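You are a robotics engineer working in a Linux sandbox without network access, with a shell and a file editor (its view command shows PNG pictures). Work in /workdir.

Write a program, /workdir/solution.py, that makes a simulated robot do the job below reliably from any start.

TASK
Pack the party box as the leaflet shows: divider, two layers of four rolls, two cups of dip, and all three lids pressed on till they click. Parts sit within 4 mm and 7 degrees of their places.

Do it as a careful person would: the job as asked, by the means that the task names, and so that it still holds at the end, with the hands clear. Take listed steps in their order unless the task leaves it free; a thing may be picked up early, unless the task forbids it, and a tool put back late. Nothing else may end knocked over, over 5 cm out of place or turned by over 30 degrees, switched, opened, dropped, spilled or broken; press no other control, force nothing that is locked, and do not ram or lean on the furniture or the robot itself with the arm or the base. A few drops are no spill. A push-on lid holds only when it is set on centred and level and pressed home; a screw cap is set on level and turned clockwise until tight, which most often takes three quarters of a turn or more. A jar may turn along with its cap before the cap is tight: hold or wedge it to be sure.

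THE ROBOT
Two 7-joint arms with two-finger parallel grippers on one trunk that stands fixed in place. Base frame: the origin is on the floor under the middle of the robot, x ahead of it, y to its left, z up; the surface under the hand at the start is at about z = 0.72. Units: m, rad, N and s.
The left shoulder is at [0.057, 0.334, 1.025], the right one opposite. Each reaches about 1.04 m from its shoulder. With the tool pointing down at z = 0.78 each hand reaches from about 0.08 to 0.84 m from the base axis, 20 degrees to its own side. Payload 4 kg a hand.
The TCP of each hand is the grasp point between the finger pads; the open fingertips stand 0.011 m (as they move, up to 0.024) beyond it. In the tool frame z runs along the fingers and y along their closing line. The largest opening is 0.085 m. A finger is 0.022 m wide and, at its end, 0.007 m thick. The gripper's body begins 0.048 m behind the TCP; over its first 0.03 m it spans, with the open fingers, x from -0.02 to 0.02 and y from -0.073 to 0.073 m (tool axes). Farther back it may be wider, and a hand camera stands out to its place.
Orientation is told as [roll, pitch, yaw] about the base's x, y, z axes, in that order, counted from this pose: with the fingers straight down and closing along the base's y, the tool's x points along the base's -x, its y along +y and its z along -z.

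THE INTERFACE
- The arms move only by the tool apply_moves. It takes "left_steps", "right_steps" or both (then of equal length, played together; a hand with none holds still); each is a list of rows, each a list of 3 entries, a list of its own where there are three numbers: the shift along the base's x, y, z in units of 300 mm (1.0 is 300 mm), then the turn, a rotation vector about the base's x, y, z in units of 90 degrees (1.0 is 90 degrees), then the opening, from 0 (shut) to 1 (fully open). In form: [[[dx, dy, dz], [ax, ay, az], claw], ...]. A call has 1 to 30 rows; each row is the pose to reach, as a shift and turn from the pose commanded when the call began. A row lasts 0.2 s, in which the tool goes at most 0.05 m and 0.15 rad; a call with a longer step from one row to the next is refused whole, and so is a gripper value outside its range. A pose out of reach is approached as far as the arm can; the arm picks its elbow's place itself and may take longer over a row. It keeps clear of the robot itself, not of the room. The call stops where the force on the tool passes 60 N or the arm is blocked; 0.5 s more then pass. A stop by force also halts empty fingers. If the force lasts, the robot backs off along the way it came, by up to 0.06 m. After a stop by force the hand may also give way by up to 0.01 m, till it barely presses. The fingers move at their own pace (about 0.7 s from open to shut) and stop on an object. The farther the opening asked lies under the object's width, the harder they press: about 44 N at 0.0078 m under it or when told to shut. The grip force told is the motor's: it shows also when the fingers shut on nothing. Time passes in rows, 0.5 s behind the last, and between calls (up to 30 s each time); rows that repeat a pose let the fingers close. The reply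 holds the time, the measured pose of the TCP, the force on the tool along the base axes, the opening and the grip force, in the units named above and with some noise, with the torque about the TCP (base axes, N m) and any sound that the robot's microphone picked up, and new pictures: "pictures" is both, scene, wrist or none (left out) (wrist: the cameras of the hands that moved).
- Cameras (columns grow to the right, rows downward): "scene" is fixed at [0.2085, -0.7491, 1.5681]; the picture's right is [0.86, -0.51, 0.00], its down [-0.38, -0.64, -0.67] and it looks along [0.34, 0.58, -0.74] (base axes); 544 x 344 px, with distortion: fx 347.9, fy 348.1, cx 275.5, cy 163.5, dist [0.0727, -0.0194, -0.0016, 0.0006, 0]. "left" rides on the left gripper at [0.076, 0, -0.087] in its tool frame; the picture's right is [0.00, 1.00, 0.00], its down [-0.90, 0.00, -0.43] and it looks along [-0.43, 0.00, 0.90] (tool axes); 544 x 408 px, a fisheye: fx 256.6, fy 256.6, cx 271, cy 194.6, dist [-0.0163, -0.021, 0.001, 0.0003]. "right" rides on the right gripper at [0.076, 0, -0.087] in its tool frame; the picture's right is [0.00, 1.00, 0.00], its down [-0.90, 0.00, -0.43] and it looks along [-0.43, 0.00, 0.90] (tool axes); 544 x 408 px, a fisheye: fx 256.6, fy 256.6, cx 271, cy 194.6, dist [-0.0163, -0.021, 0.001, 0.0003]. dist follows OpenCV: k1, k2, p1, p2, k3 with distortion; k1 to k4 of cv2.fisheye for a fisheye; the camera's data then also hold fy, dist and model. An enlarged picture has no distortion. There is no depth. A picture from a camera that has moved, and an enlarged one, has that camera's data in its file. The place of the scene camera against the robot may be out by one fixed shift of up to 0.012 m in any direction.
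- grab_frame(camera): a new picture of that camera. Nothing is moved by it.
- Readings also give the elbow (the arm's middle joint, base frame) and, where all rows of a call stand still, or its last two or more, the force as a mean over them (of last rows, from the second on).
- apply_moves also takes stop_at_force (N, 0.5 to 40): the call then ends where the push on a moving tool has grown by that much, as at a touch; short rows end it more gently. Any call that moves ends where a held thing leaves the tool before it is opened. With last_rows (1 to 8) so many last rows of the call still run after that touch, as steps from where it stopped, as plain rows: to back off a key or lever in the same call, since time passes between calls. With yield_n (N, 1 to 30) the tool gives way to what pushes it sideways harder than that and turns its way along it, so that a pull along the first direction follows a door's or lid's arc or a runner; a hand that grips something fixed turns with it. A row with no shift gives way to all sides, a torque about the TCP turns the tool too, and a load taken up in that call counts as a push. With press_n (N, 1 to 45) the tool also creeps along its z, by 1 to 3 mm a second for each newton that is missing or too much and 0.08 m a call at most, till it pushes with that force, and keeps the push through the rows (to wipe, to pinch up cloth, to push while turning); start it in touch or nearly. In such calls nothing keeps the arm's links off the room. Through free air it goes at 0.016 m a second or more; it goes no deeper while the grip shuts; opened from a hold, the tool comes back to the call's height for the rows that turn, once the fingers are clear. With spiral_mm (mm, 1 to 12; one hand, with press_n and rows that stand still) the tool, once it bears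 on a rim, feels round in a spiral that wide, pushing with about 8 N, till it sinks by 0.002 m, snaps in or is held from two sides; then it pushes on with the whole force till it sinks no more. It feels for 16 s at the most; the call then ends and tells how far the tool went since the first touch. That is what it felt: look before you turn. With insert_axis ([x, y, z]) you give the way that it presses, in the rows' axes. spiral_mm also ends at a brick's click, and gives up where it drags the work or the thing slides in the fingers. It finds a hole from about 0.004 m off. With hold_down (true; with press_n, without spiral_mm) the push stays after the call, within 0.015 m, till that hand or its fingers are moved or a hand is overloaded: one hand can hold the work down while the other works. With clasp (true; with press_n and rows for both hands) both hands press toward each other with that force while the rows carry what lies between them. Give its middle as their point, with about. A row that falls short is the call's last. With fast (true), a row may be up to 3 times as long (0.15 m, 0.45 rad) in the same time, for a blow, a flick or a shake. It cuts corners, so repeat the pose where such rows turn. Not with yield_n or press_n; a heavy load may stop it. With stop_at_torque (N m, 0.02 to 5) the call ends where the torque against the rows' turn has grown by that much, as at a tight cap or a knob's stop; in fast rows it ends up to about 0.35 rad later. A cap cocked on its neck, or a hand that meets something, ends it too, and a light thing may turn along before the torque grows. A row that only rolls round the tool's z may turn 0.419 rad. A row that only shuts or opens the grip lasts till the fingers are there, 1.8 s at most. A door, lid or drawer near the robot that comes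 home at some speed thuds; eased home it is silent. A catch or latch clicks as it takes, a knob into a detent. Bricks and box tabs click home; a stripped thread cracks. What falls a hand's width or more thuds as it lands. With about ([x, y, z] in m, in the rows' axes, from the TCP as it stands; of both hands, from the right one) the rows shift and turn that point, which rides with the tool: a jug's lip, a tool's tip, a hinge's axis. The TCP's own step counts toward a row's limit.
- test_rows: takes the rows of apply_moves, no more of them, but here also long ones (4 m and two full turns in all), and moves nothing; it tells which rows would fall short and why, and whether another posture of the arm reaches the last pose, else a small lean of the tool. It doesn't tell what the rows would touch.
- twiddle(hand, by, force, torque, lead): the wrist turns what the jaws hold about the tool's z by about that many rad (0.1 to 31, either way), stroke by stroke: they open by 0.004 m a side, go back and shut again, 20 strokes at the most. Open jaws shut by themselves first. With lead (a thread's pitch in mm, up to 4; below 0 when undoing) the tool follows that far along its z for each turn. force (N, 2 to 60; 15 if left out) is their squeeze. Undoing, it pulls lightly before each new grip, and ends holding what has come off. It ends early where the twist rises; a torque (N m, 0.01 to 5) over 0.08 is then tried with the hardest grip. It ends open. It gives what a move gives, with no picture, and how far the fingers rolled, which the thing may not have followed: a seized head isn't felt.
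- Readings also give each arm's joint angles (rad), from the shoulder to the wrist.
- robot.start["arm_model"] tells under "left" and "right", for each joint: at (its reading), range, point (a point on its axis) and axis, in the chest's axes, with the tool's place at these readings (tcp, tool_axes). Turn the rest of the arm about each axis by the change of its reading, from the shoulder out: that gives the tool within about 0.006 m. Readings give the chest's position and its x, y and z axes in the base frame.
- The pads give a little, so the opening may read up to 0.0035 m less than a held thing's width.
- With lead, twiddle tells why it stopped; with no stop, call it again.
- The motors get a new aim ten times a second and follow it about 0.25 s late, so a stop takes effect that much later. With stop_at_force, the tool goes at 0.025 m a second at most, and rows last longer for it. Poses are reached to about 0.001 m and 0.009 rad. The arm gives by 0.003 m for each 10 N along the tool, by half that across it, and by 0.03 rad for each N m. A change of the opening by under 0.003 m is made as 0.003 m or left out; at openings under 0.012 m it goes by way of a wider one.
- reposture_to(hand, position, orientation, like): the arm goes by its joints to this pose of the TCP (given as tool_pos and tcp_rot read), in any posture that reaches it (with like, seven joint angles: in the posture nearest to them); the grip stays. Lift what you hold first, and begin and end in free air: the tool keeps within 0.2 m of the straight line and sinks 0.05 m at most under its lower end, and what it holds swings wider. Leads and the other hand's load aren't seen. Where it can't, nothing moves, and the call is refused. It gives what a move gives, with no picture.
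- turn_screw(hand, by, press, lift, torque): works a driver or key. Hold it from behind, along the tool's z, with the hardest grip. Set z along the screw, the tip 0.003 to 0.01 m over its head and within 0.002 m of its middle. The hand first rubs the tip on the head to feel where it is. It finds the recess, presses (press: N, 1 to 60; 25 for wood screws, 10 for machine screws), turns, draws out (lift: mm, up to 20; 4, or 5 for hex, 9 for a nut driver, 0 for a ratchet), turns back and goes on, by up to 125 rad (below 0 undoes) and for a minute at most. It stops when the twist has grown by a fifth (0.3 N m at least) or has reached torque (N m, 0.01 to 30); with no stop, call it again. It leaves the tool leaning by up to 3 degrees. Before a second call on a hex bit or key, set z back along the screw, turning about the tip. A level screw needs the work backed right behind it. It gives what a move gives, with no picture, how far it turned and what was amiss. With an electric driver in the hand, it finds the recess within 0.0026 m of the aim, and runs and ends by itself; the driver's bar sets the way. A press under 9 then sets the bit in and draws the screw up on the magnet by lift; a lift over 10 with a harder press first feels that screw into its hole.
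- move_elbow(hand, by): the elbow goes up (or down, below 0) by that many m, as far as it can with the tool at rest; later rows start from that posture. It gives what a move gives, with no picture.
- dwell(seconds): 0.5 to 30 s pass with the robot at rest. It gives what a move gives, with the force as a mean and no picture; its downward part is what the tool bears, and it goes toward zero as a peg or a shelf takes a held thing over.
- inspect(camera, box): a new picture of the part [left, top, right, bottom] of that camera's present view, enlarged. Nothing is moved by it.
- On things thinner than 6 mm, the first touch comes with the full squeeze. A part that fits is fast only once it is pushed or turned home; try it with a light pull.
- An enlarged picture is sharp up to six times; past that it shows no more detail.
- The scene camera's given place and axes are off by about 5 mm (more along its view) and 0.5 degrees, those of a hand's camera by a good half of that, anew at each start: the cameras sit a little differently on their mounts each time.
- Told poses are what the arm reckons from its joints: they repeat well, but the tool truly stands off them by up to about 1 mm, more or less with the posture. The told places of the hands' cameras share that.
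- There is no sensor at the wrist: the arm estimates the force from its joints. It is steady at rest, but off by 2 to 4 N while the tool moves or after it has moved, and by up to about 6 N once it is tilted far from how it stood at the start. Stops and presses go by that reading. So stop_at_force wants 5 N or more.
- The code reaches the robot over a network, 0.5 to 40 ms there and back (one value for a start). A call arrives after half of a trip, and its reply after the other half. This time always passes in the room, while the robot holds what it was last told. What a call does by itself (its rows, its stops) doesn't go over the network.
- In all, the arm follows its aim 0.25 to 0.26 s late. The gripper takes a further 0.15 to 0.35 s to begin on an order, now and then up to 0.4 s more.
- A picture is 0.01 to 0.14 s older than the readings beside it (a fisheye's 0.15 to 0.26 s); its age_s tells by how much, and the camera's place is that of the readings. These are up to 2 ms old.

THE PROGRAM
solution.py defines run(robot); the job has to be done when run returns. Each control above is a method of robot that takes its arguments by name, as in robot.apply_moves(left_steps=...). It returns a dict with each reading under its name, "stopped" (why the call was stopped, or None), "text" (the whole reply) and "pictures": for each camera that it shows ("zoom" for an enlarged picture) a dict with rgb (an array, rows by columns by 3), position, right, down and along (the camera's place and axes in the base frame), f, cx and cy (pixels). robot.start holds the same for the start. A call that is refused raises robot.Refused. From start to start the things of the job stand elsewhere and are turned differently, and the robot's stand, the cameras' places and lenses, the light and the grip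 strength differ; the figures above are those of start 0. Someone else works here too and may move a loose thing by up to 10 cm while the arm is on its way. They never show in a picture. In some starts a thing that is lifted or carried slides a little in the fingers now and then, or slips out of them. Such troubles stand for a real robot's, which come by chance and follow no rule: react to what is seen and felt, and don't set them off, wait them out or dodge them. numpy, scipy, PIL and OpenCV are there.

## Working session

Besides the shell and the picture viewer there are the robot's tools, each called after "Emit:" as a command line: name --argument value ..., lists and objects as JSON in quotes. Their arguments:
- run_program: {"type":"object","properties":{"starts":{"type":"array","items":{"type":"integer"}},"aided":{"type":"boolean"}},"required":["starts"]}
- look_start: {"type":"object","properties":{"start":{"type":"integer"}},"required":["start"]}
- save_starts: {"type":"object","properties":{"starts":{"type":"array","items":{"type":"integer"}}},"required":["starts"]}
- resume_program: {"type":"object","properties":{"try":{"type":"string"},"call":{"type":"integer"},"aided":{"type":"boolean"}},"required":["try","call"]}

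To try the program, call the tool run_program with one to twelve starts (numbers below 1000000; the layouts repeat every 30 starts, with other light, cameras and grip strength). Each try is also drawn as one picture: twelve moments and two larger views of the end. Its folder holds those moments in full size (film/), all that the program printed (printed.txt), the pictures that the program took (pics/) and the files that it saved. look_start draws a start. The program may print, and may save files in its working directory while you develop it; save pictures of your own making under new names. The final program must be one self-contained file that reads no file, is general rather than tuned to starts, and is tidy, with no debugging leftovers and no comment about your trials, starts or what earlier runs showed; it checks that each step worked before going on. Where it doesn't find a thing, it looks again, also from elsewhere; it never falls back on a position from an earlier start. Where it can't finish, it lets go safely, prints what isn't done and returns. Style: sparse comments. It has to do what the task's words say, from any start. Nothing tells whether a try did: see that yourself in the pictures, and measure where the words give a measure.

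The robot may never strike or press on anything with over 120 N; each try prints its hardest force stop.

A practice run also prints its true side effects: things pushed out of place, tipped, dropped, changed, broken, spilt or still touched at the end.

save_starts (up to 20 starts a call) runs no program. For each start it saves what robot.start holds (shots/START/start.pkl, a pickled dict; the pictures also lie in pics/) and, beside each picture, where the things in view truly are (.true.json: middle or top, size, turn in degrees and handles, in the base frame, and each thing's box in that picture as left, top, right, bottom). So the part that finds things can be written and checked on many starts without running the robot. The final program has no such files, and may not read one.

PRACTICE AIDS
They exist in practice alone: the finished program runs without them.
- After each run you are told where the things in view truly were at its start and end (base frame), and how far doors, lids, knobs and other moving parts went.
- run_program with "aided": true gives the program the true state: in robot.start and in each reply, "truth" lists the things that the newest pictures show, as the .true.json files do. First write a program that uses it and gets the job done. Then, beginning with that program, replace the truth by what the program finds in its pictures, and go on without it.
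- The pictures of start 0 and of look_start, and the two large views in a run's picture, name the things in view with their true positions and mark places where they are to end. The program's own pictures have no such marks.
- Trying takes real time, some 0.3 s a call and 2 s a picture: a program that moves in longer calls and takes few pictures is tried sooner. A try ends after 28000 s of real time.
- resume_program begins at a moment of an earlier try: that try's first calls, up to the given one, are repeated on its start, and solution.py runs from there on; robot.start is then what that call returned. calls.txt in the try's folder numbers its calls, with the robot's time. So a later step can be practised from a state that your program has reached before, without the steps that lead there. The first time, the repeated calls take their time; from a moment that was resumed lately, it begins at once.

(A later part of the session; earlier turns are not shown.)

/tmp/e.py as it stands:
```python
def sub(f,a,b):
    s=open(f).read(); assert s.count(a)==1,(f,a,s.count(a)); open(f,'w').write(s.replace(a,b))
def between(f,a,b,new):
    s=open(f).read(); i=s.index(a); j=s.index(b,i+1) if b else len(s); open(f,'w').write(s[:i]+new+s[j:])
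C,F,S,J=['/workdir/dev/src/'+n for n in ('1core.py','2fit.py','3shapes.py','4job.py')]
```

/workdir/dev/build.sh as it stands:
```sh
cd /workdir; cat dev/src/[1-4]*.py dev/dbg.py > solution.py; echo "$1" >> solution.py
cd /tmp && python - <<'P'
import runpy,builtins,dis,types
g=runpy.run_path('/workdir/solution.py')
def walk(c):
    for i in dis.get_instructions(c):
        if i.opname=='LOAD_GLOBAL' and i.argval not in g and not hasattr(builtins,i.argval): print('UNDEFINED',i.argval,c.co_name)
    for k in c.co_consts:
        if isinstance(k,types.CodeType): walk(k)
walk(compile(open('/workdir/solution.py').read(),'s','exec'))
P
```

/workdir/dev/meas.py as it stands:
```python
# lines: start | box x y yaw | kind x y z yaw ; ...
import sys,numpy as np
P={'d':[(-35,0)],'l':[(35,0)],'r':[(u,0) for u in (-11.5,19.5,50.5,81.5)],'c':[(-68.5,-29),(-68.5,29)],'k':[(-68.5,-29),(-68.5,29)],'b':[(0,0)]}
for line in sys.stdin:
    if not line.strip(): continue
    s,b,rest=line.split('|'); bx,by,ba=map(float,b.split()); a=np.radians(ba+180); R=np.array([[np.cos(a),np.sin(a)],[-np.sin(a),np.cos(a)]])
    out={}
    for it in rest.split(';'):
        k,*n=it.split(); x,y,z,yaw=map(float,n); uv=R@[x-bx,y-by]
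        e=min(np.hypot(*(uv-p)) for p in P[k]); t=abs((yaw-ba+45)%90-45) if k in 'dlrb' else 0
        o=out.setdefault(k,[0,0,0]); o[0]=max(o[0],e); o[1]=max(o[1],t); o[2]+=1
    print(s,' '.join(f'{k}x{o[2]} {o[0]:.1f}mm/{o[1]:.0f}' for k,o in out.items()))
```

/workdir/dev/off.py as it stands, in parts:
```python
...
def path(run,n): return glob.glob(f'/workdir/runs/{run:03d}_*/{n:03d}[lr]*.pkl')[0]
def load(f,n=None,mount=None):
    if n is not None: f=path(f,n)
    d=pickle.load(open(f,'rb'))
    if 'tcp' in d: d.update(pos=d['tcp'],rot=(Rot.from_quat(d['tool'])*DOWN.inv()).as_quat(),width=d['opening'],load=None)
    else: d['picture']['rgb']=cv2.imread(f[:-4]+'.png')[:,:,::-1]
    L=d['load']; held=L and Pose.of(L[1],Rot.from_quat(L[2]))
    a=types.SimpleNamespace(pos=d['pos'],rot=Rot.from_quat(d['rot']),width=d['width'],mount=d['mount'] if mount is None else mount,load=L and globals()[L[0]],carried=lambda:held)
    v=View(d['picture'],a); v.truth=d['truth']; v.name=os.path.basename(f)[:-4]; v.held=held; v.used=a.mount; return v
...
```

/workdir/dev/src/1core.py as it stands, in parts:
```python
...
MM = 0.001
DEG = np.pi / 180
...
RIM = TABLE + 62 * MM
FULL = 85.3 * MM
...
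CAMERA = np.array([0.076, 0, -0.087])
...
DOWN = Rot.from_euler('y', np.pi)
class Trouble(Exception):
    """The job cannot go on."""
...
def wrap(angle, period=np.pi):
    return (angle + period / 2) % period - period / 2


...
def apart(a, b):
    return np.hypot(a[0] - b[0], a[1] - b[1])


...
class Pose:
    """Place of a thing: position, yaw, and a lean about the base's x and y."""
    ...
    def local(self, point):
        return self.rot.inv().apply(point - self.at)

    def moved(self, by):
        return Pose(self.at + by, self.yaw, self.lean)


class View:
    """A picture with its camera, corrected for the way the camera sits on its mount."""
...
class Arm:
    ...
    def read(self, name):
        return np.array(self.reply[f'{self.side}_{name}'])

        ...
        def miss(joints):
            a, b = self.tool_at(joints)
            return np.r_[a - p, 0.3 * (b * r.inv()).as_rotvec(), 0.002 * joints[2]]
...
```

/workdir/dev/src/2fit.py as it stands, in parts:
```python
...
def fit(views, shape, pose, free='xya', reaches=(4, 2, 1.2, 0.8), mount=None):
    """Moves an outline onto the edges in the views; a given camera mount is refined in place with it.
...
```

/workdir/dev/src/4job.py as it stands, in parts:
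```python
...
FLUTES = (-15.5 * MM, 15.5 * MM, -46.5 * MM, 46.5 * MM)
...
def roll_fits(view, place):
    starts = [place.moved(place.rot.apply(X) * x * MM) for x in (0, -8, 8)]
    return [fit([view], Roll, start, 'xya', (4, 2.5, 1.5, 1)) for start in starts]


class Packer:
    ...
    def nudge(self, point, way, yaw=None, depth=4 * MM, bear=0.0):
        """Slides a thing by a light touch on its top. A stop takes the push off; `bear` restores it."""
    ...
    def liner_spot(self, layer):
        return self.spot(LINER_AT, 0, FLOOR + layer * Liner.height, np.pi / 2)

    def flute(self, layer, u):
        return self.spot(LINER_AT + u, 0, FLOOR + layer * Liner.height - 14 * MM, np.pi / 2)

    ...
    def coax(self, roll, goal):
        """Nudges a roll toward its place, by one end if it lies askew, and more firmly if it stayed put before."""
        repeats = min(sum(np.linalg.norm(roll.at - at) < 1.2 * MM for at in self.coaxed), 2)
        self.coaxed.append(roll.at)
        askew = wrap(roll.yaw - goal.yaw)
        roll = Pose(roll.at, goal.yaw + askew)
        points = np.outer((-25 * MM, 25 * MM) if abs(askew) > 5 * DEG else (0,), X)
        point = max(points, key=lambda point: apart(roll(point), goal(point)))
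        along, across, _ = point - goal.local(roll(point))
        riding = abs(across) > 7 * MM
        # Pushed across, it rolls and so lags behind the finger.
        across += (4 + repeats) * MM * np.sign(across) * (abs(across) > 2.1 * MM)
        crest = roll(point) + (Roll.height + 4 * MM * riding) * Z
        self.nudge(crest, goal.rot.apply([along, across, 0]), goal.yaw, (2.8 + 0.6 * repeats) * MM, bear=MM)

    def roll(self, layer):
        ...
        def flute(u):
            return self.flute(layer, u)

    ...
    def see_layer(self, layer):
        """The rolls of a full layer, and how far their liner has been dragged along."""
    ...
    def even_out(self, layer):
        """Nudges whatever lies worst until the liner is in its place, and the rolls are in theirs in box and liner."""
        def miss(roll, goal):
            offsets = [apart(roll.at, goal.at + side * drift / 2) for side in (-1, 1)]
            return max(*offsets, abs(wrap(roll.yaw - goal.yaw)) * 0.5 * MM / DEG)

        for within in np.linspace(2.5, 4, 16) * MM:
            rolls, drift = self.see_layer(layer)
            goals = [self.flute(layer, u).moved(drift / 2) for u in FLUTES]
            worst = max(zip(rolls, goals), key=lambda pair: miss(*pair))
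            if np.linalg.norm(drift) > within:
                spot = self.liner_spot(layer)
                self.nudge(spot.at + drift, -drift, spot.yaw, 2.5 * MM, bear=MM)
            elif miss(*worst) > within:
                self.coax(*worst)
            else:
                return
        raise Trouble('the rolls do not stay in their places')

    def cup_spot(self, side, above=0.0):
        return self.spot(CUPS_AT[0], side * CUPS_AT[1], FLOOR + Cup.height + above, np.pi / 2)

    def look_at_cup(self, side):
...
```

View /workdir/runs/083_start265/film.png

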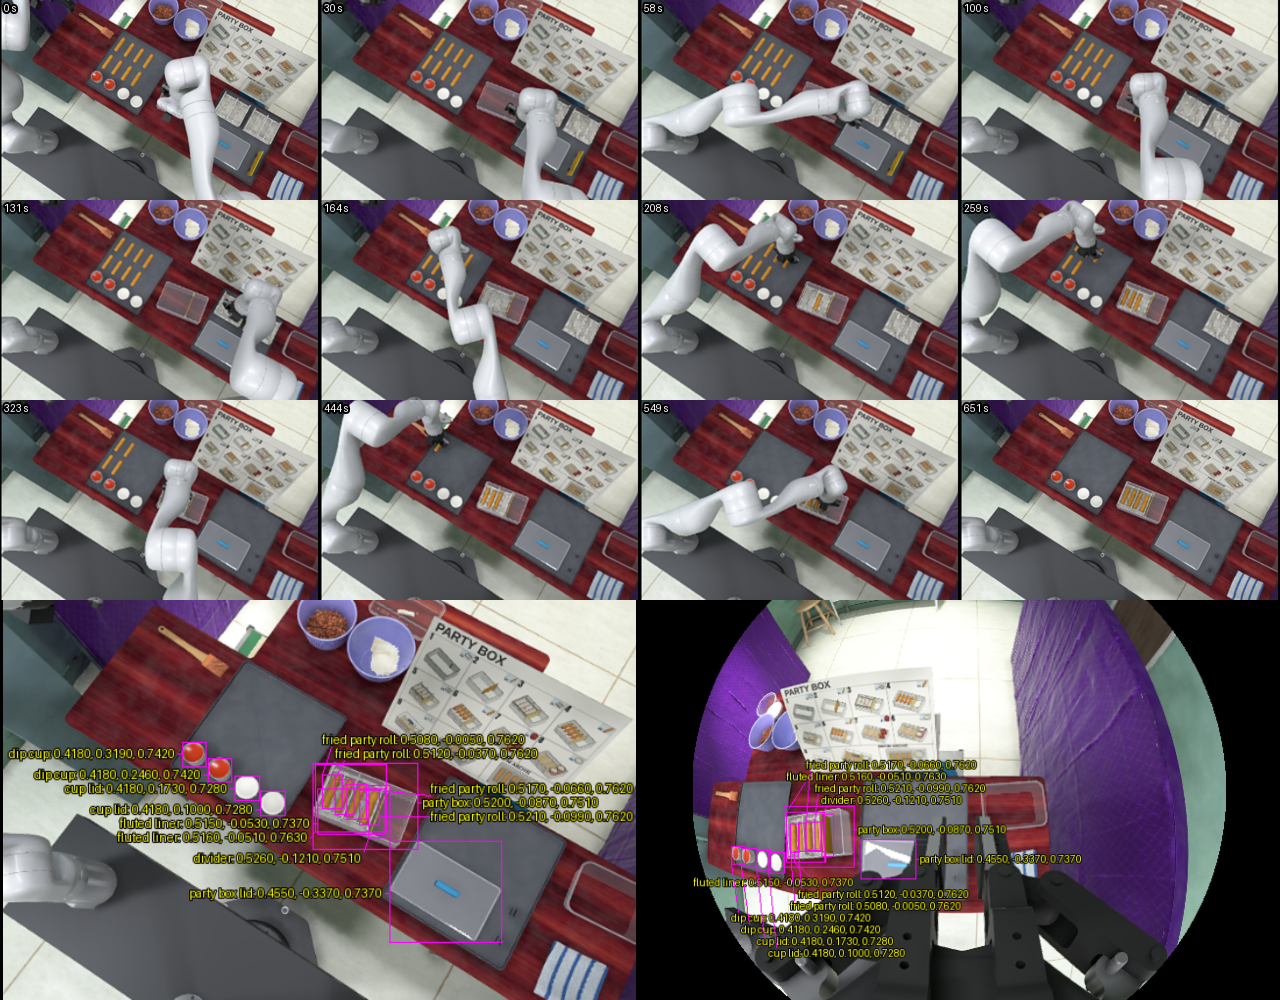

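```bash
cd /workdir; python dev/meas.py <<'E'
260|538 -230 -90|d 539 -265 751 -90;l 537 -197 763 -90;r 539 -241 762 0;r 538 -149 762 1;l 538 -196 737 -90;r 537 -181 762 1;r 539 -211 762 0;c 510 -296 742 0;c 567 -297 742 0;b 538 -230 789 -90
261|460 -191 -90|d 460 -226 751 -90;l 460 -156 763 -90;r 460 -203 762 0;r 461 -110 762 0;l 459 -156 737 -90;r 460 -142 762 0;r 461 -172 762 0;c 431 -259 742 0;c 490 -259 742 0;b 460 -191 789 -90
262|562 -242 -97|d 558 -277 751 -96;l 565 -208 763 -96;r 560 -256 762 -6;r 571 -162 762 -6;r 568 -193 762 -6;l 565 -207 737 -96;r 563 -224 762 -6;c 525 -306 742 0;c 583 -314 742 0;b 562 -242 789 -97
263|518 -243 -88|d 519 -278 751 -88;l 517 -207 737 -88;r 520 -254 762 2;r 516 -163 762 1;l 518 -209 763 -89;r 517 -193 762 2;r 518 -224 762 2;c 490 -312 742 0;c 550 -311 742 0;b 518 -243 789 -88
264|433 -149 -90|d 433 -184 751 -90;l 433 -115 763 -90;r 433 -162 762 0;r 432 -67 762 0;l 433 -114 737 -90;r 434 -101 762 0;r 435 -130 762 0;c 404 -217 742 0;c 462 -216 742 0;b 433 -149 789 -90
265|520 -87 -81|d 526 -121 751 -81;l 515 -53 737 -81;r 521 -99 762 9;r 512 -37 762 9;l 516 -51 763 -81;r 508 -5 762 8;r 517 -66 762 8
266|538 -279 -90|d 538 -314 751 -90;l 535 -246 737 -90;r 540 -291 762 0;r 539 -231 762 0;r 537 -292 736 0;r 537 -229 736 0;l 538 -245 763 -89;r 538 -199 762 0;r 536 -261 762 -1;r 537 -201 736 0;r 537 -260 736 0;c 568 -347 742 0;c 509 -347 742 0
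267|432 -86 -90|d 431 -121 751 -90;l 431 -51 763 -90;r 432 -6 762 0;r 433 -67 762 0;l 432 -52 737 -90;r 432 -36 762 -1;r 432 -97 762 0;c 403 -154 742 0;c 461 -154 742 0;b 432 -86 789 -90
268|537 -180 -90|d 537 -215 751 -90;l 539 -146 763 -90;r 539 -193 762 0;r 537 -130 762 0;r 539 -162 762 0;r 537 -101 762 0;c 509 -247 742 0;c 567 -247 742 0;b 537 -180 789 -90
269|385 -278 -93|d 383 -313 751 -93;l 386 -244 763 -93;r 384 -288 762 -3;r 387 -229 762 -4;r 385 -289 736 -3;r 387 -228 736 -2;l 388 -243 737 -93;r 390 -200 762 -3;r 384 -258 762 -2;r 388 -196 736 -3;r 388 -259 736 -2;c 353 -345 742 0;c 412 -348 742 0
270|580 -143 -83|d 585 -178 751 -83;l 576 -108 737 -83;r 583 -156 762 7;r 574 -95 762 7;l 577 -109 763 -83;r 571 -61 762 7;r 579 -126 762 7;c 560 -215 742 0;c 619 -208 742 0;b 580 -143 789 -83
271|438 -280 -90|d 438 -315 751 -90;l 437 -246 763 -90;r 436 -292 762 2;r 437 -231 762 0;r 439 -291 736 0;r 438 -230 736 0;l 440 -247 737 -90;r 437 -198 762 0;r 436 -261 762 0;r 438 -198 736 0;r 439 -261 736 0;c 467 -348 742 0;c 409 -349 742 0
E
```

```text
260 dx1 1.0mm/0 lx2 2.2mm/0 rx4 1.8mm/1 cx2 2.7mm/0 bx1 0.0mm/0
261 dx1 0.0mm/0 lx2 1.0mm/0 rx4 1.5mm/0 cx2 1.1mm/0 bx1 0.0mm/0
262 dx1 0.4mm/1 lx2 1.5mm/1 rx4 2.7mm/1 cx2 0.7mm/0 bx1 0.0mm/0
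263 dx1 0.2mm/0 lx2 1.6mm/1 rx4 1.7mm/1 cx2 1.5mm/0 bx1 0.0mm/0
264 dx1 0.0mm/0 lx2 1.0mm/0 rx4 2.7mm/0 cx2 1.5mm/0 bx1 0.0mm/0
265 dx1 0.8mm/0 lx2 2.1mm/0 rx4 1.7mm/1
266 dx1 0.0mm/0 lx2 3.6mm/1 rx8 3.6mm/1 cx2 1.1mm/0
267 dx1 1.0mm/0 lx2 1.0mm/0 rx4 1.5mm/1 cx2 0.5mm/0 bx1 0.0mm/0
268 dx1 0.0mm/0 lx1 2.2mm/0 rx4 2.5mm/0 cx2 1.8mm/0 bx1 0.0mm/0
269 dx1 0.2mm/0 lx2 1.3mm/0 rx8 3.5mm/1 cx2 1.6mm/0
270 dx1 0.8mm/0 lx2 1.5mm/0 rx4 2.7mm/0 cx2 1.9mm/0 bx1 0.0mm/0
271 dx1 0.0mm/0 lx2 2.8mm/0 rx8 2.1mm/2 cx2 0.5mm/0
```

```bash
cd /workdir; ls dev; ls runs/083_start265/pics | grep png | head -24; cat runs/083_start265/pics/525_left.json; grep -l "pics/" dev/*.py; sed -n 1,60p runs/083_start265/calls.txt | tr '\n' ';' | cut -c1-1500
```

```text
build.sh
cal.py
cal2.py
dbg.py
drop.py
exp_common.py
final.py
l.sh
lib0.py
lib1.py
m.py
meas.py
odd.sh
off.py
old
p.py
sheet.py
sheet_left0.png
sheet_left1.png
sheet_left2.png
sheet_right0.png
sheet_right1.png
sheet_right2.png
sheet_scene0.png
sheet_scene1.png
sheet_scene2.png
src
t1.py
t2.py
tidy.py
track.py
x005.npy
x006.npy
x_bl.py
x_gr.py
x_sp.py
000_left.png
000_right.png
000_scene.png
007_right.png
010_right.png
012_right.png
015_right.png
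017_right.png
020_right.png
022_right.png
027_left.png
031_left.png
035_left.png
037_left.png
040_left.png
042_left.png
047_right.png
050_right.png
053_right.png
056_right.png
065_right.png
067_right.png
074_right.png
075_zoom.png
{"position": [0.5956, -0.0856, 0.909], "right": [0.1593, -0.9872, -0.0021], "down": [-0.891, -0.1446, 0.4303], "along": [-0.4252, -0.0667, -0.9026], "f": 256.6, "cx": 271.0, "cy": 194.6, "fy": 256.6, "dist": [-0.0163, -0.021, 0.001, 0.0003], "model": "fisheye", "age_s": 0.187}dev/off.py
dev/p.py
dev/sheet.py
1 1.6 s move_elbow;2 10.3 s reposture_to;3 18.5 s reposture_to;4 20.2 s apply_moves;5 20.2 s grab_frame;6 24.0 s apply_moves;7 24.0 s grab_frame;8 27.1 s apply_moves;9 27.1 s grab_frame;10 30.2 s apply_moves;11 30.2 s grab_frame;12 32.7 s apply_moves;13 32.7 s grab_frame;14 35.9 s apply_moves;15 35.9 s grab_frame;16 39.0 s apply_moves;17 39.0 s grab_frame;18 40.6 s apply_moves;19 44.4 s apply_moves;20 49.0 s apply_moves;21 49.0 s grab_frame;22 50.1 s move_elbow;23 53.2 s apply_moves;24 53.2 s grab_frame;25 54.5 s move_elbow;26 57.6 s apply_moves;27 57.6 s grab_frame;28 60.1 s apply_moves;29 60.1 s grab_frame;30 63.3 s apply_moves;31 63.3 s grab_frame;32 66.4 s apply_moves;33 66.4 s grab_frame;34 68.0 s apply_moves;35 71.9 s apply_moves;36 74.8 s apply_moves;37 74.8 s grab_frame;38 79.5 s apply_moves;39 79.5 s grab_frame;40 87.0 s apply_moves;41 87.0 s grab_frame;42 88.5 s apply_moves;43 89.8 s apply_moves;44 89.8 s grab_frame;45 90.6 s apply_moves;46 92.7 s apply_moves;47 93.8 s apply_moves;48 94.9 s apply_moves;49 96.2 s apply_moves;50 99.9 s apply_moves;51 100.0 s grab_frame;52 101.6 s apply_moves;53 101.6 s grab_frame;54 102.8 s apply_moves;55 108.1 s apply_moves;56 109.8 s apply_moves;57 110.9 s apply_moves;58 111.8 s apply_moves;59 111.9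 s grab_frame;60 112.0 s inspect;
```

```bash
cd /workdir; python - <<'P'
import cv2,numpy as np
ims=[cv2.imread(f'runs/083_start265/pics/{n}_left.png') for n in (456,459,522,525)]
cv2.imwrite('pics/m.png',np.vstack([np.hstack(ims[:2]),np.hstack(ims[2:])]))
P
```

```text
(no output)
```

View /workdir/pics/m.png

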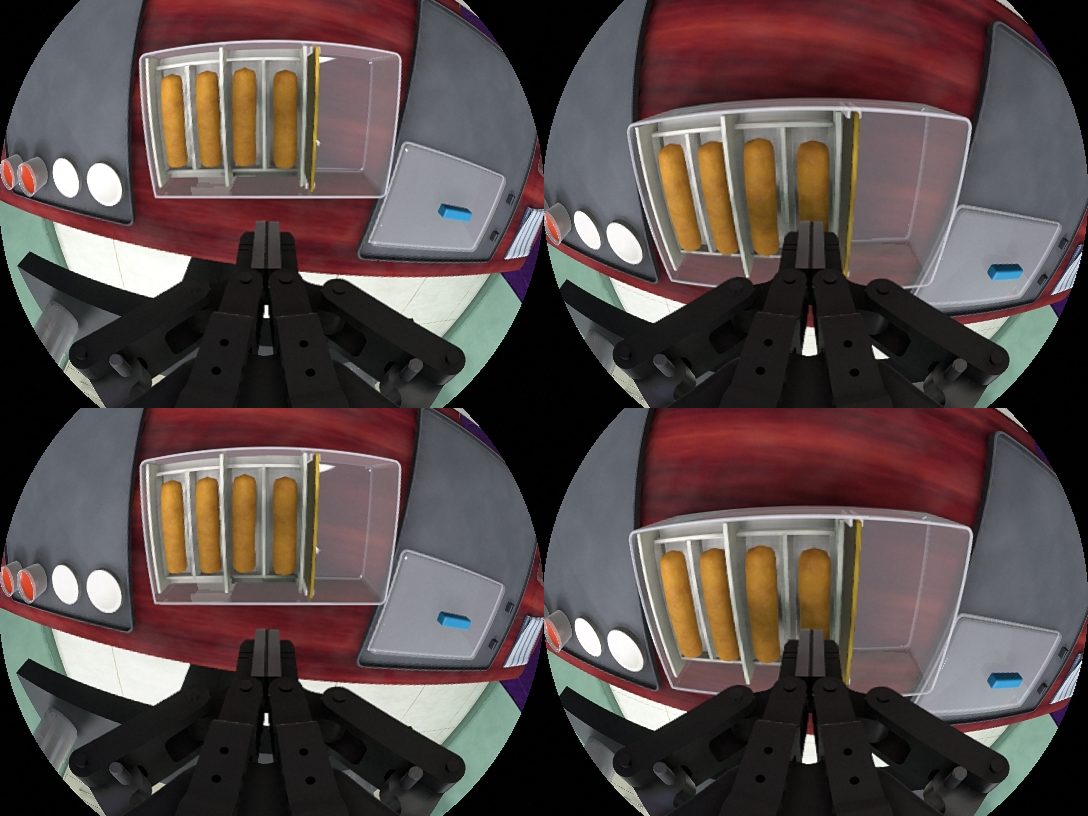

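```bash
cd /workdir; cat > dev/replay.py <<'P'
exec(open('/workdir/dev/off.py').read())
import json
def tidy_view(folder,name,mount,width=0.0):
    pic={k:(np.array(v) if isinstance(v,list) else v) for k,v in json.load(open(f'{folder}/pics/{name}.json')).items()}
    pic['rgb']=cv2.imread(f'{folder}/pics/{name}.png')[:,:,::-1]
    cam=np.array([pic['right'],pic['down'],pic['along']]).T
    own=np.array([[0,1,0],[-0.903,0,-0.43],[-0.43,0,0.903]]).T
    tool=Rot.from_matrix(cam@np.linalg.inv(own))
    a=types.SimpleNamespace(pos=pic['position']-tool.apply(CAMERA),rot=tool*DOWN.inv(),width=width,mount=mount,load=None)
    v=View(pic,a); v.name=name; return v
def calib(folder,names,guess):
    m=np.zeros(6); vs=[tidy_view(folder,n,m,FULL) for n in names]
    b=fit(vs,Box,guess,'xya',(7,5,3,1.5,0.8),m); return m,b
P
python - <<'P'
exec(open('/workdir/dev/replay.py').read())
f='/workdir/runs/083_start265'
m,b=calib(f,['027_left','031_left','035_left','037_left','040_left','042_left'],Pose((0.518,-0.088,RIM),99*DEG))
print(np.round(m[:3]/MM,1),np.round(m[3:]/DEG,2),b)
names=sorted(os.path.basename(p)[:-4] for p in glob.glob(f+'/pics/*_left.png'))
names=[n for n in names if int(n[:3])>340]
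P_=Packer.__new__(Packer); P_.box=Pose((0.520,-0.087,RIM),99*DEG)
for n in names:
    v=tidy_view(f,n,m)
    if abs(v.eye[2]-0.97)>0.012: print(n,'eye',np.round(v.eye,3)); continue
    P_.box=fit([v],Box,P_.box,'xya',(3,1.5,1))
    rolls=[max(roll_fits(v,P_.flute(2,u)),key=lambda r:r.score) for u in FLUTES]
    spot=P_.liner_spot(2); l=fit([v],Liner,spot,'xya',(4,2.5,1.5,1))
    print(n,P_.box,'liner',np.round(P_.box.rot.inv().apply(l.at-spot.at)[:2]/MM,1),round(l.score,2),*[f'{np.round(P_.box.local(r.at)[:2]/MM-(35+u/MM,0),1)}a{wrap(r.yaw-spot.yaw)/DEG:.0f} {r.score:.2f}' for r,u in zip(rolls,FLUTES)])
P
```

```text
[ 1.7 -0.4 -0.3] [-0.19 -0.03 -0.06] [518.13 -87.57 782.00 a98.94 s1.00]
343_left eye [0.584 0.005 0.9  ]
350_left [518.60 -87.19 782.00 a98.96 s1.00] liner [-0.1 -0.4] 0.97 [ 1.2 -1.8]a-1 1.00 [-0.4  1.8]a-0 1.00 [-0. -0.]a0 0.00 [-0.   1.4]a-1 1.00
352_left eye [0.649 0.324 0.924]
355_left eye [0.694 0.324 0.871]
370_left eye [ 0.597 -0.088  0.899]
376_left [518.65 -87.12 782.00 a98.96 s1.00] liner [-0.2 -0.4] 0.98 [ 1.1 -1.7]a-1 1.00 [-0.5  1.8]a-0 1.00 [-2.   3.4]a1 1.00 [-0.1  1.4]a-1 1.00
378_left [518.65 -87.15 782.00 a98.98 s1.00] liner [-0.2 -0.4] 0.98 [ 1.1 -1.8]a-1 1.00 [-0.4  1.8]a-0 1.00 [-2.   3.4]a1 1.00 [-0.1  1.4]a-1 1.00
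381_left eye [ 0.594 -0.09   0.909]
390_left [518.64 -87.17 782.00 a99.02 s1.00] liner [ 0.4 -1.8] 0.98 [ 1.6 -3.3]a-1 1.00 [0.1 0.3]a0 1.00 [-1.4  1.7]a1 1.00 [0.5 0.1]a-0 1.00
393_left eye [ 0.595 -0.089  0.908]
399_left [518.69 -87.13 782.00 a99.01 s1.00] liner [ 0.4 -1.8] 0.96 [ 1.6 -3.3]a-1 1.00 [0.1 0.4]a-0 1.00 [-1.3  1.7]a1 1.00 [0.4 0.1]a-0 1.00
402_left eye [ 0.595 -0.089  0.909]
409_left [518.87 -86.98 782.00 a99.03 s1.00] liner [ 0.5 -1.9] 0.98 [ 1.8 -3.4]a-1 1.00 [0.2 0.2]a-0 1.00 [-1.2  1.6]a1 1.00 [ 0.6 -0.1]a-0 1.00
412_left eye [ 0.596 -0.088  0.908]
418_left [518.80 -87.03 782.00 a99.00 s1.00] liner [ 0.6 -1.9] 0.96 [ 1.9 -3.4]a-1 1.00 [0.3 0.2]a-0 1.00 [-1.2  1.7]a1 1.00 [ 0.6 -0.1]a-1 1.00
421_left eye [ 0.595 -0.089  0.908]
427_left [518.70 -86.90 782.00 a99.03 s1.00] liner [ 0.7 -2.3] 0.96 [ 2.  -3.5]a-1 1.00 [0.4 0.1]a-0 1.00 [-1.   1.6]a0 1.00 [ 0.8 -0.3]a-1 1.00
431_left eye [ 0.595 -0.088  0.908]
437_left [519.18 -86.96 782.00 a98.97 s1.00] liner [ 0.8 -2.1] 0.97 [ 2.  -3.5]a-1 1.00 [0.5 0.1]a-0 1.00 [-0.9  1.5]a0 1.00 [ 0.8 -0.3]a-1 1.00
440_left eye [ 0.596 -0.054  0.908]
446_left [518.88 -86.78 782.00 a99.01 s1.00] liner [ 0.7 -2.2] 0.96 [ 1.3 -0.4]a-1 1.00 [0.4 0. ]a-0 1.00 [-1.   1.6]a1 1.00 [ 0.7 -0.4]a-1 1.00
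449_left eye [ 0.595 -0.088  0.908]
456_left [519.01 -86.90 782.00 a99.05 s1.00] liner [ 0.8 -2.3] 0.98 [ 1.4 -0.5]a-1 1.00 [ 0.5 -0. ]a-0 1.00 [-0.9  1.6]a0 1.00 [ 0.8 -0.5]a-1 1.00
459_left eye [ 0.596 -0.089  0.908]
465_left [518.97 -86.95 782.00 a99.01 s1.00] liner [ 0.9 -2.4] 0.98 [ 1.5 -0.6]a-1 1.00 [ 0.6 -0.2]a-0 1.00 [-0.9  1.4]a0 1.00 [ 0.9 -0.7]a-1 1.00
468_left eye [ 0.595 -0.089  0.907]
474_left [519.09 -86.70 782.00 a99.03 s1.00] liner [ 0.9 -2.3] 0.96 [ 1.5 -0.5]a-1 1.00 [ 0.6 -0.1]a-0 1.00 [-0.8  1.6]a0 1.00 [ 0.9 -0.6]a-1 1.00
478_left eye [ 0.596 -0.088  0.908]
484_left [519.32 -86.74 782.00 a99.03 s1.00] liner [ 1.  -2.4] 0.96 [ 1.6 -0.5]a-1 1.00 [ 0.7 -0.1]a-0 1.00 [-0.7  1.5]a0 1.00 [ 1.  -0.7]a-1 1.00
487_left eye [ 0.596 -0.087  0.909]
493_left [519.16 -86.72 782.00 a99.03 s1.00] liner [ 1.  -2.5] 0.96 [ 1.6 -0.6]a-1 1.00 [ 0.7 -0.3]a-0 1.00 [-0.7  1.5]a0 1.00 [ 1.  -0.8]a-1 1.00
496_left eye [ 0.596 -0.087  0.909]
503_left [519.21 -86.81 782.00 a99.06 s1.00] liner [ 1.1 -2.6] 0.97 [ 1.7 -0.7]a-1 1.00 [ 0.8 -0.4]a-1 1.00 [-0.6  1.4]a0 1.00 [ 1.2 -0.9]a-1 1.00
506_left eye [ 0.596 -0.088  0.908]
513_left [519.31 -86.73 782.00 a99.06 s1.00] liner [ 1.  -2.4] 0.96 [ 1.7 -0.6]a-1 1.00 [ 0.8 -0.3]a-1 1.00 [-0.7  1.4]a0 1.00 [ 1.1 -0.9]a-1 1.00
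516_left eye [ 0.597 -0.088  0.909]
522_left [519.42 -86.55 782.00 a99.09 s1.00] liner [ 1.  -2.5] 0.97 [ 1.6 -0.7]a-1 1.00 [ 0.7 -0.3]a-1 1.00 [-0.7  1.4]a0 1.00 [ 1.1 -0.9]a-1 1.00
525_left eye [ 0.596 -0.087  0.909]
```

```bash
cd /workdir; cat > dev/replay_even.py <<'P'
exec(open('/workdir/dev/replay.py').read())
def go(f,x,y,yaw):
    names=sorted(os.path.basename(p)[:-4] for p in glob.glob(f+'/pics/*.png') if 'zoom' not in p and 'scene' not in p)
    names=[n for n in names if int(n[:3])>0]
    R=[n for n in names if 'right' in n]; L=[n for n in names if 'left' in n]
    R6=[n for n in R if n<L[0]][-6:]
    mr,b=calib(f,R6,Pose((x,y,RIM),yaw*DEG)); ml,b=calib(f,L[:6],b)
    print(f,np.round(mr[:3]/MM,1),np.round(ml[:3]/MM,1),b)
    P_=Packer.__new__(Packer); P_.box=b
    for n in names[13:]:
        v=tidy_view(f,n,mr if 'right' in n else ml)
        if abs(v.eye[2]-0.97)>0.02 or apart(v.eye,P_.box.at)>0.12: continue
        bx=fit([v],Box,P_.box,'xya',(3,1.5,1))
        if bx.score<0.7: continue
        P_.box=bx
        best=None
        for layer in (1,2):
            spot=P_.liner_spot(layer); l=fit([v],Liner,spot,'xya',(4,2.5,1.5,1))
            if best is None or l.score>best[1].score: best=layer,l,spot
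        layer,l,spot=best
        if l.score<0.6: continue
        rolls=[max(roll_fits(v,P_.flute(layer,u)),key=lambda r:r.score) for u in FLUTES]
        print(n,P_.box,'liner',layer,np.round(P_.box.rot.inv().apply(l.at-spot.at)[:2]/MM,1),round(l.score,2),*[f'{np.round(P_.box.local(r.at)[:2]/MM-(35+u/MM,0),1)}' if r.score>0.8 else '-' for r,u in zip(rolls,FLUTES)])
go(sys.argv[1],*map(float,sys.argv[2:]))
P
python dev/replay_even.py runs/083_start266 0.535 -0.28 90 > /tmp/a.txt & python dev/replay_even.py runs/083_start269 0.384 -0.278 87 > /tmp/b.txt; wait; cat /tmp/a.txt /tmp/b.txt
```

```text
runs/083_start266 [-0.1  1.3  6.5] [0.1 1.1 4. ] [536.16 -280.35 782.00 a89.90 s1.00]
111_right [535.77 -279.96 782.00 a90.12 s1.00] liner 1 [-0.5  0.9] 0.95 - - - -
139_right [535.42 -279.90 782.00 a90.03 s1.00] liner 1 [-1.4  1.1] 0.85 [ 0.4 -1. ] - - -
169_right [535.35 -280.18 782.00 a90.12 s1.00] liner 1 [-1.3  1. ] 0.9 [ 0.4 -1. ] [ 0.6 -0.3] - -
202_right [535.40 -280.00 782.00 a90.07 s1.00] liner 1 [-1.6  1. ] 0.83 [ 0.3 -1. ] [ 0.5 -0.3] - [-2.3 -1. ]
229_right [535.26 -279.76 782.00 a90.13 s1.00] liner 1 [-1.6  1. ] 0.84 [ 0.3 -1.1] [ 0.5 -0.3] [-0.9  0.3] [-2.3 -1. ]
231_right [535.44 -280.01 782.00 a90.08 s1.00] liner 1 [-1.7  1. ] 0.86 [ 0.3 -1.1] [ 0.5 -0.3] [-1.   0.3] [-2.3 -1.1]
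241_right [535.45 -279.97 782.00 a90.09 s1.00] liner 1 [-2.   2.4] 0.86 [-0.2  0.4] [0.1 1.1] [-1.3  1.7] [-2.7  0.5]
253_right [535.34 -279.85 782.00 a90.10 s1.00] liner 1 [-1.2  1.2] 0.84 [ 0.8 -1. ] [ 1.  -0.3] [-0.4  0.2] [-1.8 -1. ]
264_right [535.42 -280.00 782.00 a90.10 s1.00] liner 1 [-1.5  2.3] 0.87 [0.2 0.7] [0.7 1.1] [-0.7  1.7] [-2.2  0.3]
289_right [535.41 -279.79 782.00 a90.10 s1.00] liner 2 [-0.5  0.1] 0.89 - - - -
319_right [535.45 -279.85 782.00 a90.12 s1.00] liner 2 [-0.5  0.2] 0.88 [-0.9  1.9] - - -
346_right [535.35 -280.04 782.00 a90.11 s1.00] liner 2 [-0.5  0.1] 0.89 [-0.9  1.9] [-1.5 -0.8] - -
376_right [535.22 -279.75 782.00 a90.11 s1.00] liner 2 [-0.5  0.1] 0.91 [-0.9  1.8] [-1.5 -0.8] - [-0.3 -0.1]
408_right [535.27 -279.68 782.00 a90.11 s1.00] liner 2 [-0.5  0.1] 0.87 [-0.9  1.9] [-1.6 -0.8] [-0.3 -1.2] [-0.3 -0. ]
410_right [535.41 -279.58 782.00 a90.05 s1.00] liner 2 [-0.5  0.3] 0.87 [-0.9  2.1] [-1.6 -0.6] [-0.3 -1.1] [-0.4  0.2]
432_right [535.24 -279.79 782.00 a90.08 s0.93] liner 2 [-0.5  0.2] 0.87 [-0.9  1.9] [-1.5 -0.8] [-0.3 -1.1] [-0.3  0. ]
472_right [535.26 -279.67 782.00 a90.09 s0.93] liner 2 [-0.5 -0. ] 0.85 [-0.9  1.9] [-1.5 -0.8] [-0.3 -1.3] [-0.2 -0.1]
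499_right [535.29 -279.74 782.00 a90.08 s0.94] liner 2 [-0.5  0.4] 0.83 [-0.9  1.9] [-1.6 -0.8] [-0.3 -1.2] [-0.3 -0.1]
570_right [535.98 -279.97 782.00 a90.20 s0.92] liner 2 [-0.5  0. ] 0.87 [-0.9  1.9] [-1.5 -0.8] [-0.3 -1.1] [-0.3 -0. ]
622_right [536.04 -279.48 782.00 a90.27 s1.00] liner 2 [-0.7  0.2] 0.78 [-1.3  1.5] [1.7 0.1] - -
636_right [536.08 -280.25 782.00 a90.27 s0.90] liner 2 [-0.  -0.3] 0.79 - [-1.2 -1.3] - [ 0.1 -0.6]
650_right [536.77 -279.40 782.00 a90.28 s0.98] liner 2 [-1.  -0.4] 0.84 - [-2.2 -1.6] - [-0.9 -0.7]
runs/083_start269 [-0.2 -1.3  3.1] [ 0.7 -0.4  4.5] [383.06 -278.26 782.00 a86.86 s1.00]
115_right [383.50 -277.39 782.00 a86.99 s1.00] liner 1 [ 0.  -0.6] 0.98 - - - -
143_right [383.66 -277.53 782.00 a86.92 s1.00] liner 1 [ 0.6 -0.5] 0.91 [-0.2 -1.5] - - -
177_right [383.46 -277.20 782.00 a86.95 s1.00] liner 1 [ 0.7 -0.6] 0.91 [-0.1 -1.5] [0.2 1.7] - -
212_right [383.45 -277.36 782.00 a86.98 s1.00] liner 1 [ 1.  -0.7] 0.94 [ 0.1 -1.6] [0.3 1.5] - [1.6 1.5]
246_right [383.51 -277.12 782.00 a86.90 s1.00] liner 1 [ 0.9 -0.8] 0.93 [ 0.  -1.6] [0.3 1.6] [1.5 0.3] [1.6 1.5]
248_right [383.49 -277.52 782.00 a86.97 s1.00] liner 1 [ 0.9 -0.8] 0.95 [ 0.  -1.6] [0.3 1.5] [1.2 0.3] [1.5 1.3]
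271_right [383.61 -277.33 782.00 a86.98 s1.00] liner 2 [-0.7  1.5] 0.96 - - - -
298_right [383.43 -277.45 782.00 a86.93 s1.00] liner 2 [-0.5  1.6] 0.98 [0.8 2.5] - - -
335_right [383.73 -277.48 782.00 a86.89 s1.00] liner 2 [-0.6  1.5] 0.97 [0.7 2.4] [-1.2  4.5] - -
367_right [383.47 -277.42 782.00 a86.91 s1.00] liner 2 [-0.6  1.3] 0.91 [0.7 2.4] [-1.3  4.4] - [-2.2 -0. ]
398_right [383.41 -277.62 782.00 a86.94 s1.00] liner 2 [-0.5  1.4] 0.92 [0.7 2.4] [-1.2  4.4] [1.6 1.6] [-2.  -0.2]
400_right [383.62 -277.49 782.00 a86.93 s1.00] liner 2 [-0.5  1.4] 0.93 [0.7 2.4] [-1.3  4.4] [1.6 1.6] [-2.1 -0.2]
410_right [383.83 -277.42 782.00 a86.91 s1.00] liner 2 [-0.7  1.4] 0.89 [0.5 2.3] [-0.7  0.8] [1.5 1.5] [-2.3 -0.2]
424_right [384.04 -276.22 782.00 a87.00 s0.93] liner 2 [-0.9  1.2] 0.89 [0.3 2.2] [-0.8  0.8] [1.3 1.5] [-2.3 -0.2]
457_right [383.49 -277.44 782.00 a86.94 s0.92] liner 2 [-0.7  1.3] 0.91 [0.6 2.3] [-0.6  0.9] [1.6 1.6] [-2.2 -0.2]
483_right [383.71 -277.74 782.00 a86.91 s0.92] liner 2 [-0.7  1.2] 0.86 [0.5 2.3] [-0.7  0.9] [1.6 1.5] [-2.2 -0.2]
537_right [383.93 -277.54 782.00 a87.03 s0.95] liner 2 [-0.7  1.4] 0.86 [0.6 2.3] [-0.6  0.8] [1.6 1.5] [-2.2 -0.3]
592_right [384.06 -277.17 782.00 a86.99 s1.00] liner 2 [-1.   1.4] 0.87 [0.1 2.1] - [1.3 1.1] -
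621_right [383.61 -277.46 782.00 a86.88 s0.96] liner 2 [-0.8  1.3] 0.76 - [-0.6  0.6] - [-2.2  0.1]
632_right [383.21 -278.09 782.00 a87.11 s0.83] liner 2 [-0.2  1. ] 0.79 - [-0.1  0.1] - [-1.8 -0.3]
```

```bash
cd /workdir; cat dev/dbg.py; python - <<'P'
exec(open('/tmp/e.py').read())
sub(J,'''"""Nudges a roll toward its place, by one end if it lies askew, and more firmly if it stayed put before."""''','''"""Nudges a roll toward its place: by one end if it lies askew, farther and more firmly if it stayed put."""''')
sub(J,"""        riding = abs(across) > 7 * MM
""","""        along += 1.2 * repeats * MM * np.sign(along) * (abs(along) > MM)
        riding = abs(across) > 7 * MM
""")
between(J,"        def miss(roll, goal):\n            offsets","    def cup_spot",'''        def miss(roll, goal):
            offsets = [apart(roll.at, goal.at + side * share) for side in (-1, 1)]
            return max(*offsets, abs(wrap(roll.yaw - goal.yaw)) * 0.5 * MM / DEG)

        for left, within in zip(range(16, 0, -1), np.linspace(2.5, 4, 16) * MM):
            rolls, drift = self.see_layer(layer)
            # In the last rounds only the places in the box count.
            share = drift / 2 * (left > 4)
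            goals = [self.flute(layer, u).moved(share) for u in FLUTES]
            worst = max(zip(rolls, goals), key=lambda pair: miss(*pair))
            if np.linalg.norm(drift) > within:
                spot = self.liner_spot(layer)
                self.nudge(spot.at + drift, -drift, spot.yaw, 2.5 * MM, bear=MM)
            elif miss(*worst) > within:
                self.coax(*worst)
            else:
                return
        raise Trouble('the rolls do not stay in their places')

''')
sub(J,"for left, within in zip(range(16, 0, -1), np.linspace(2.5, 4, 16) * MM):","for within in np.linspace(2.5, 4, 16) * MM:")
sub(J,"share = drift / 2 * (left > 4)","share = drift / 2 * (within < 3.65 * MM)")
P
sed -n 380,486p runs/083_start265/calls.txt | tr '\n' ';'
```

```text
import pickle, sys
np.set_printoptions(suppress=True, linewidth=200)
Pose.__repr__ = lambda p: f'[{p.at[0]*1e3:.1f} {p.at[1]*1e3:.1f} {p.at[2]*1e3:.1f} a{p.yaw/DEG:.1f}' + (f' l{p.lean[0]/DEG:.1f},{p.lean[1]/DEG:.1f}' if p.tilt else '') + f' s{p.score:.2f}]'
_n, _last, _chk = [0], [None], [None]
_log = open('log.txt', 'w')
def log(*a):
    print(f'{_n[0]:03d}', *a, file=_log, flush=True, end=' ' if a[0] == 'CHECK' and _last[0] else '\n')
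    if a[0] == 'CHECK' and _last[0]: _chk[0] = a[2] * MM; truth(_last[0], a[1])
def truth(t, name):
    b = [x for x in t if x['name'] == 'party box']
    if not b: return print(file=_log)
    box = Pose(level(b[0]['centre'], RIM), (b[0]['yaw'] + 180) * DEG); out = []
    for x in t:
        c = box.local(np.array(x['centre']))
        if (name in x['name']) and (name != 'roll' or apart(c, _chk[0]) < 0.016) and abs(c[0]) < 0.11 and abs(c[1]) < 0.07: out.append(f"({c[0]*1e3:.0f} {c[1]*1e3:.0f} {c[2]*1e3:.0f} a{wrap(x['yaw']*DEG-box.yaw, np.pi/2)/DEG:.0f} t{x['tilt']})")
    print('true', *out, file=_log, flush=True)
def keep(view, arm, tag):
    _n[0] += 1; name = f'{_n[0]:03d}{tag}_{sys._getframe(2).f_code.co_name if sys._getframe(2).f_code.co_name != "look" else sys._getframe(3).f_code.co_name}'
    pic = dict(view.picture); ok, png = cv2.imencode('.png', pic.pop('rgb')[:, :, ::-1]); open(name + '.png', 'wb').write(png.tobytes())
    pickle.dump(dict(picture=pic, pos=arm.pos, rot=arm.rot.as_quat(), width=arm.width, mount=arm.mount.copy(), truth=_last[0],
                     load=arm.load and (arm.load.__name__, arm.carried().at, arm.carried().rot.as_quat())), open(name + '.pkl', 'wb'))
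def _view(self):
    o = self.robot.grab_frame(camera=self.side); v = View(o['pictures'][self.side], self); _last[0] = o.get('truth'); keep(v, self, self.side[0]); return v
Arm.view = _view
_zoom = Arm.zoom
def _z(self, wide, points):
    v = _zoom(self, wide, points); keep(v, self, self.side[0] + 'z'); return v
Arm.zoom = _z
SKIP = ()
def skip(name): return any(name.startswith(s) for s in SKIP)
380 511.8 s apply_moves;381 515.1 s apply_moves;382 516.5 s apply_moves;383 517.4 s apply_moves;384 519.3 s apply_moves;385 519.3 s grab_frame;386 520.7 s apply_moves;387 522.0 s apply_moves;388 522.0 s grab_frame;389 523.4 s apply_moves;390 526.7 s apply_moves;391 528.0 s apply_moves;392 528.9 s apply_moves;393 530.8 s apply_moves;394 530.8 s grab_frame;395 532.3 s apply_moves;396 533.6 s apply_moves;397 533.6 s grab_frame;398 535.0 s apply_moves;399 537.9 s apply_moves;400 539.2 s apply_moves;401 540.1 s apply_moves;402 542.0 s apply_moves;403 542.0 s grab_frame;404 543.3 s apply_moves;405 544.6 s apply_moves;406 544.6 s grab_frame;407 546.0 s apply_moves;408 549.3 s apply_moves;409 550.6 s apply_moves;410 551.5 s apply_moves;411 553.4 s apply_moves;412 553.4 s grab_frame;413 554.8 s apply_moves;414 556.1 s apply_moves;415 556.1 s grab_frame;416 557.5 s apply_moves;417 560.8 s apply_moves;418 562.1 s apply_moves;419 563.0 s apply_moves;420 565.0 s apply_moves;421 565.0 s grab_frame;422 566.2 s apply_moves;423 567.6 s apply_moves;424 567.6 s grab_frame;425 568.9 s apply_moves;426 572.2 s apply_moves;427 573.5 s apply_moves;428 574.4 s apply_moves;429 576.4 s apply_moves;430 576.4 s grab_frame;431 577.6 s apply_moves;432 578.9 s apply_moves;433 578.9 s grab_frame;434 580.3 s apply_moves;435 583.6 s apply_moves;436 584.9 s apply_moves;437 585.8 s apply_moves;438 587.7 s apply_moves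;439 587.7 s grab_frame;440 589.2 s apply_moves;441 590.5 s apply_moves;442 590.5 s grab_frame;443 591.9 s apply_moves;444 595.2 s apply_moves;445 596.5 s apply_moves;446 597.5 s apply_moves;447 599.4 s apply_moves;448 599.4 s grab_frame;449 600.8 s apply_moves;450 602.1 s apply_moves;451 602.1 s grab_frame;452 603.6 s apply_moves;453 606.9 s apply_moves;454 608.2 s apply_moves;455 609.1 s apply_moves;456 611.0 s apply_moves;457 611.0 s grab_frame;458 612.5 s apply_moves;459 613.8 s apply_moves;460 613.8 s grab_frame;461 615.2 s apply_moves;462 616.1 s apply_moves;463 619.4 s apply_moves;464 620.7 s apply_moves;465 621.6 s apply_moves;466 623.5 s apply_moves;467 623.5 s grab_frame;468 625.0 s apply_moves;469 626.3 s apply_moves;470 626.3 s grab_frame;471 627.7 s apply_moves;472 631.0 s apply_moves;473 632.3 s apply_moves;474 633.2 s apply_moves;475 635.2 s apply_moves;476 635.2 s grab_frame;477 636.6 s apply_moves;478 637.9 s apply_moves;479 637.9 s grab_frame;480 639.4 s apply_moves;481 642.7 s apply_moves;482 644.0 s apply_moves;483 644.9 s apply_moves;484 646.0 s apply_moves;485 650.7 s apply_moves;
```

```bash
cd /workdir; bash dev/build.sh "SKIP=('divider','liner','roll','evening out layer 1','cup','box lid')
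_even = Packer.even_out
def _e(self, layer):
    self.use(self.arms[1]); _even(self, layer)
Packer.even_out = _e"
```

```text
(no output)
```

Emit:
resume_program --try "083_start265" --call 485 --aided true

```text
start 265: the program ran to its end; ended at 874 s after 156 calls; force stops 0; side effects: none; picture: runs/084_start265/film.png
truly, at the start (base frame, m): party box middle [0.518, -0.088, 0.751], turned -81.0 degrees; divider middle [0.455, -0.487, 0.751], turned -90.0 degrees; fluted liner middle [0.618, -0.295, 0.737], turned -90.0 degrees; fried party roll middle [0.617, 0.325, 0.734], turned 0.0 degrees; fried party roll middle [0.617, 0.27, 0.734], turned 0.0 degrees; fried party roll middle [0.617, 0.215, 0.734], turned 0.0 degrees; fried party roll middle [0.617, 0.16, 0.734], turned 0.0 degrees; fluted liner middle [0.618, -0.445, 0.737], turned -90.0 degrees; fried party roll middle [0.51, 0.325, 0.734], turned 0.0 degrees; fried party roll middle [0.51, 0.27, 0.734], turned 0.0 degrees; fried party roll middle [0.51, 0.215, 0.734], turned 0.0 degrees; fried party roll middle [0.51, 0.16, 0.734], turned 0.0 degrees; dip cup middle [0.418, 0.319, 0.742], turned -90.0 degrees; dip cup middle [0.418, 0.246, 0.742], turned -90.0 degrees; cup lid middle [0.418, 0.173, 0.728], turned -90.0 degrees; cup lid middle [0.418, 0.1, 0.728], turned -90.0 degrees
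truly, at the end (base frame, m): party box middle [0.521, -0.086, 0.751], turned -81.0 degrees; divider middle [0.527, -0.121, 0.751], turned -81.0 degrees; fluted liner middle [0.516, -0.052, 0.737], turned -81.0 degrees; fried party roll middle [0.522, -0.099, 0.762], turned 9.0 degrees; fried party roll middle [0.513, -0.036, 0.762], turned 9.0 degrees; fluted liner middle [0.517, -0.051, 0.763], turned -81.0 degrees; fried party roll middle [0.508, -0.005, 0.762], turned 8.0 degrees; fried party roll middle [0.518, -0.066, 0.762], turned 8.0 degrees; dip cup middle [0.418, 0.319, 0.742], turned -90.0 degrees; dip cup middle [0.418, 0.246, 0.742], turned -90.0 degrees; cup lid middle [0.418, 0.173, 0.728], turned -90.0 degrees; cup lid middle [0.418, 0.1, 0.728], turned -90.0 degrees; party box lid middle [0.455, -0.337, 0.737], turned -90.0 degrees
The box is packed and all three lids clicked.
```

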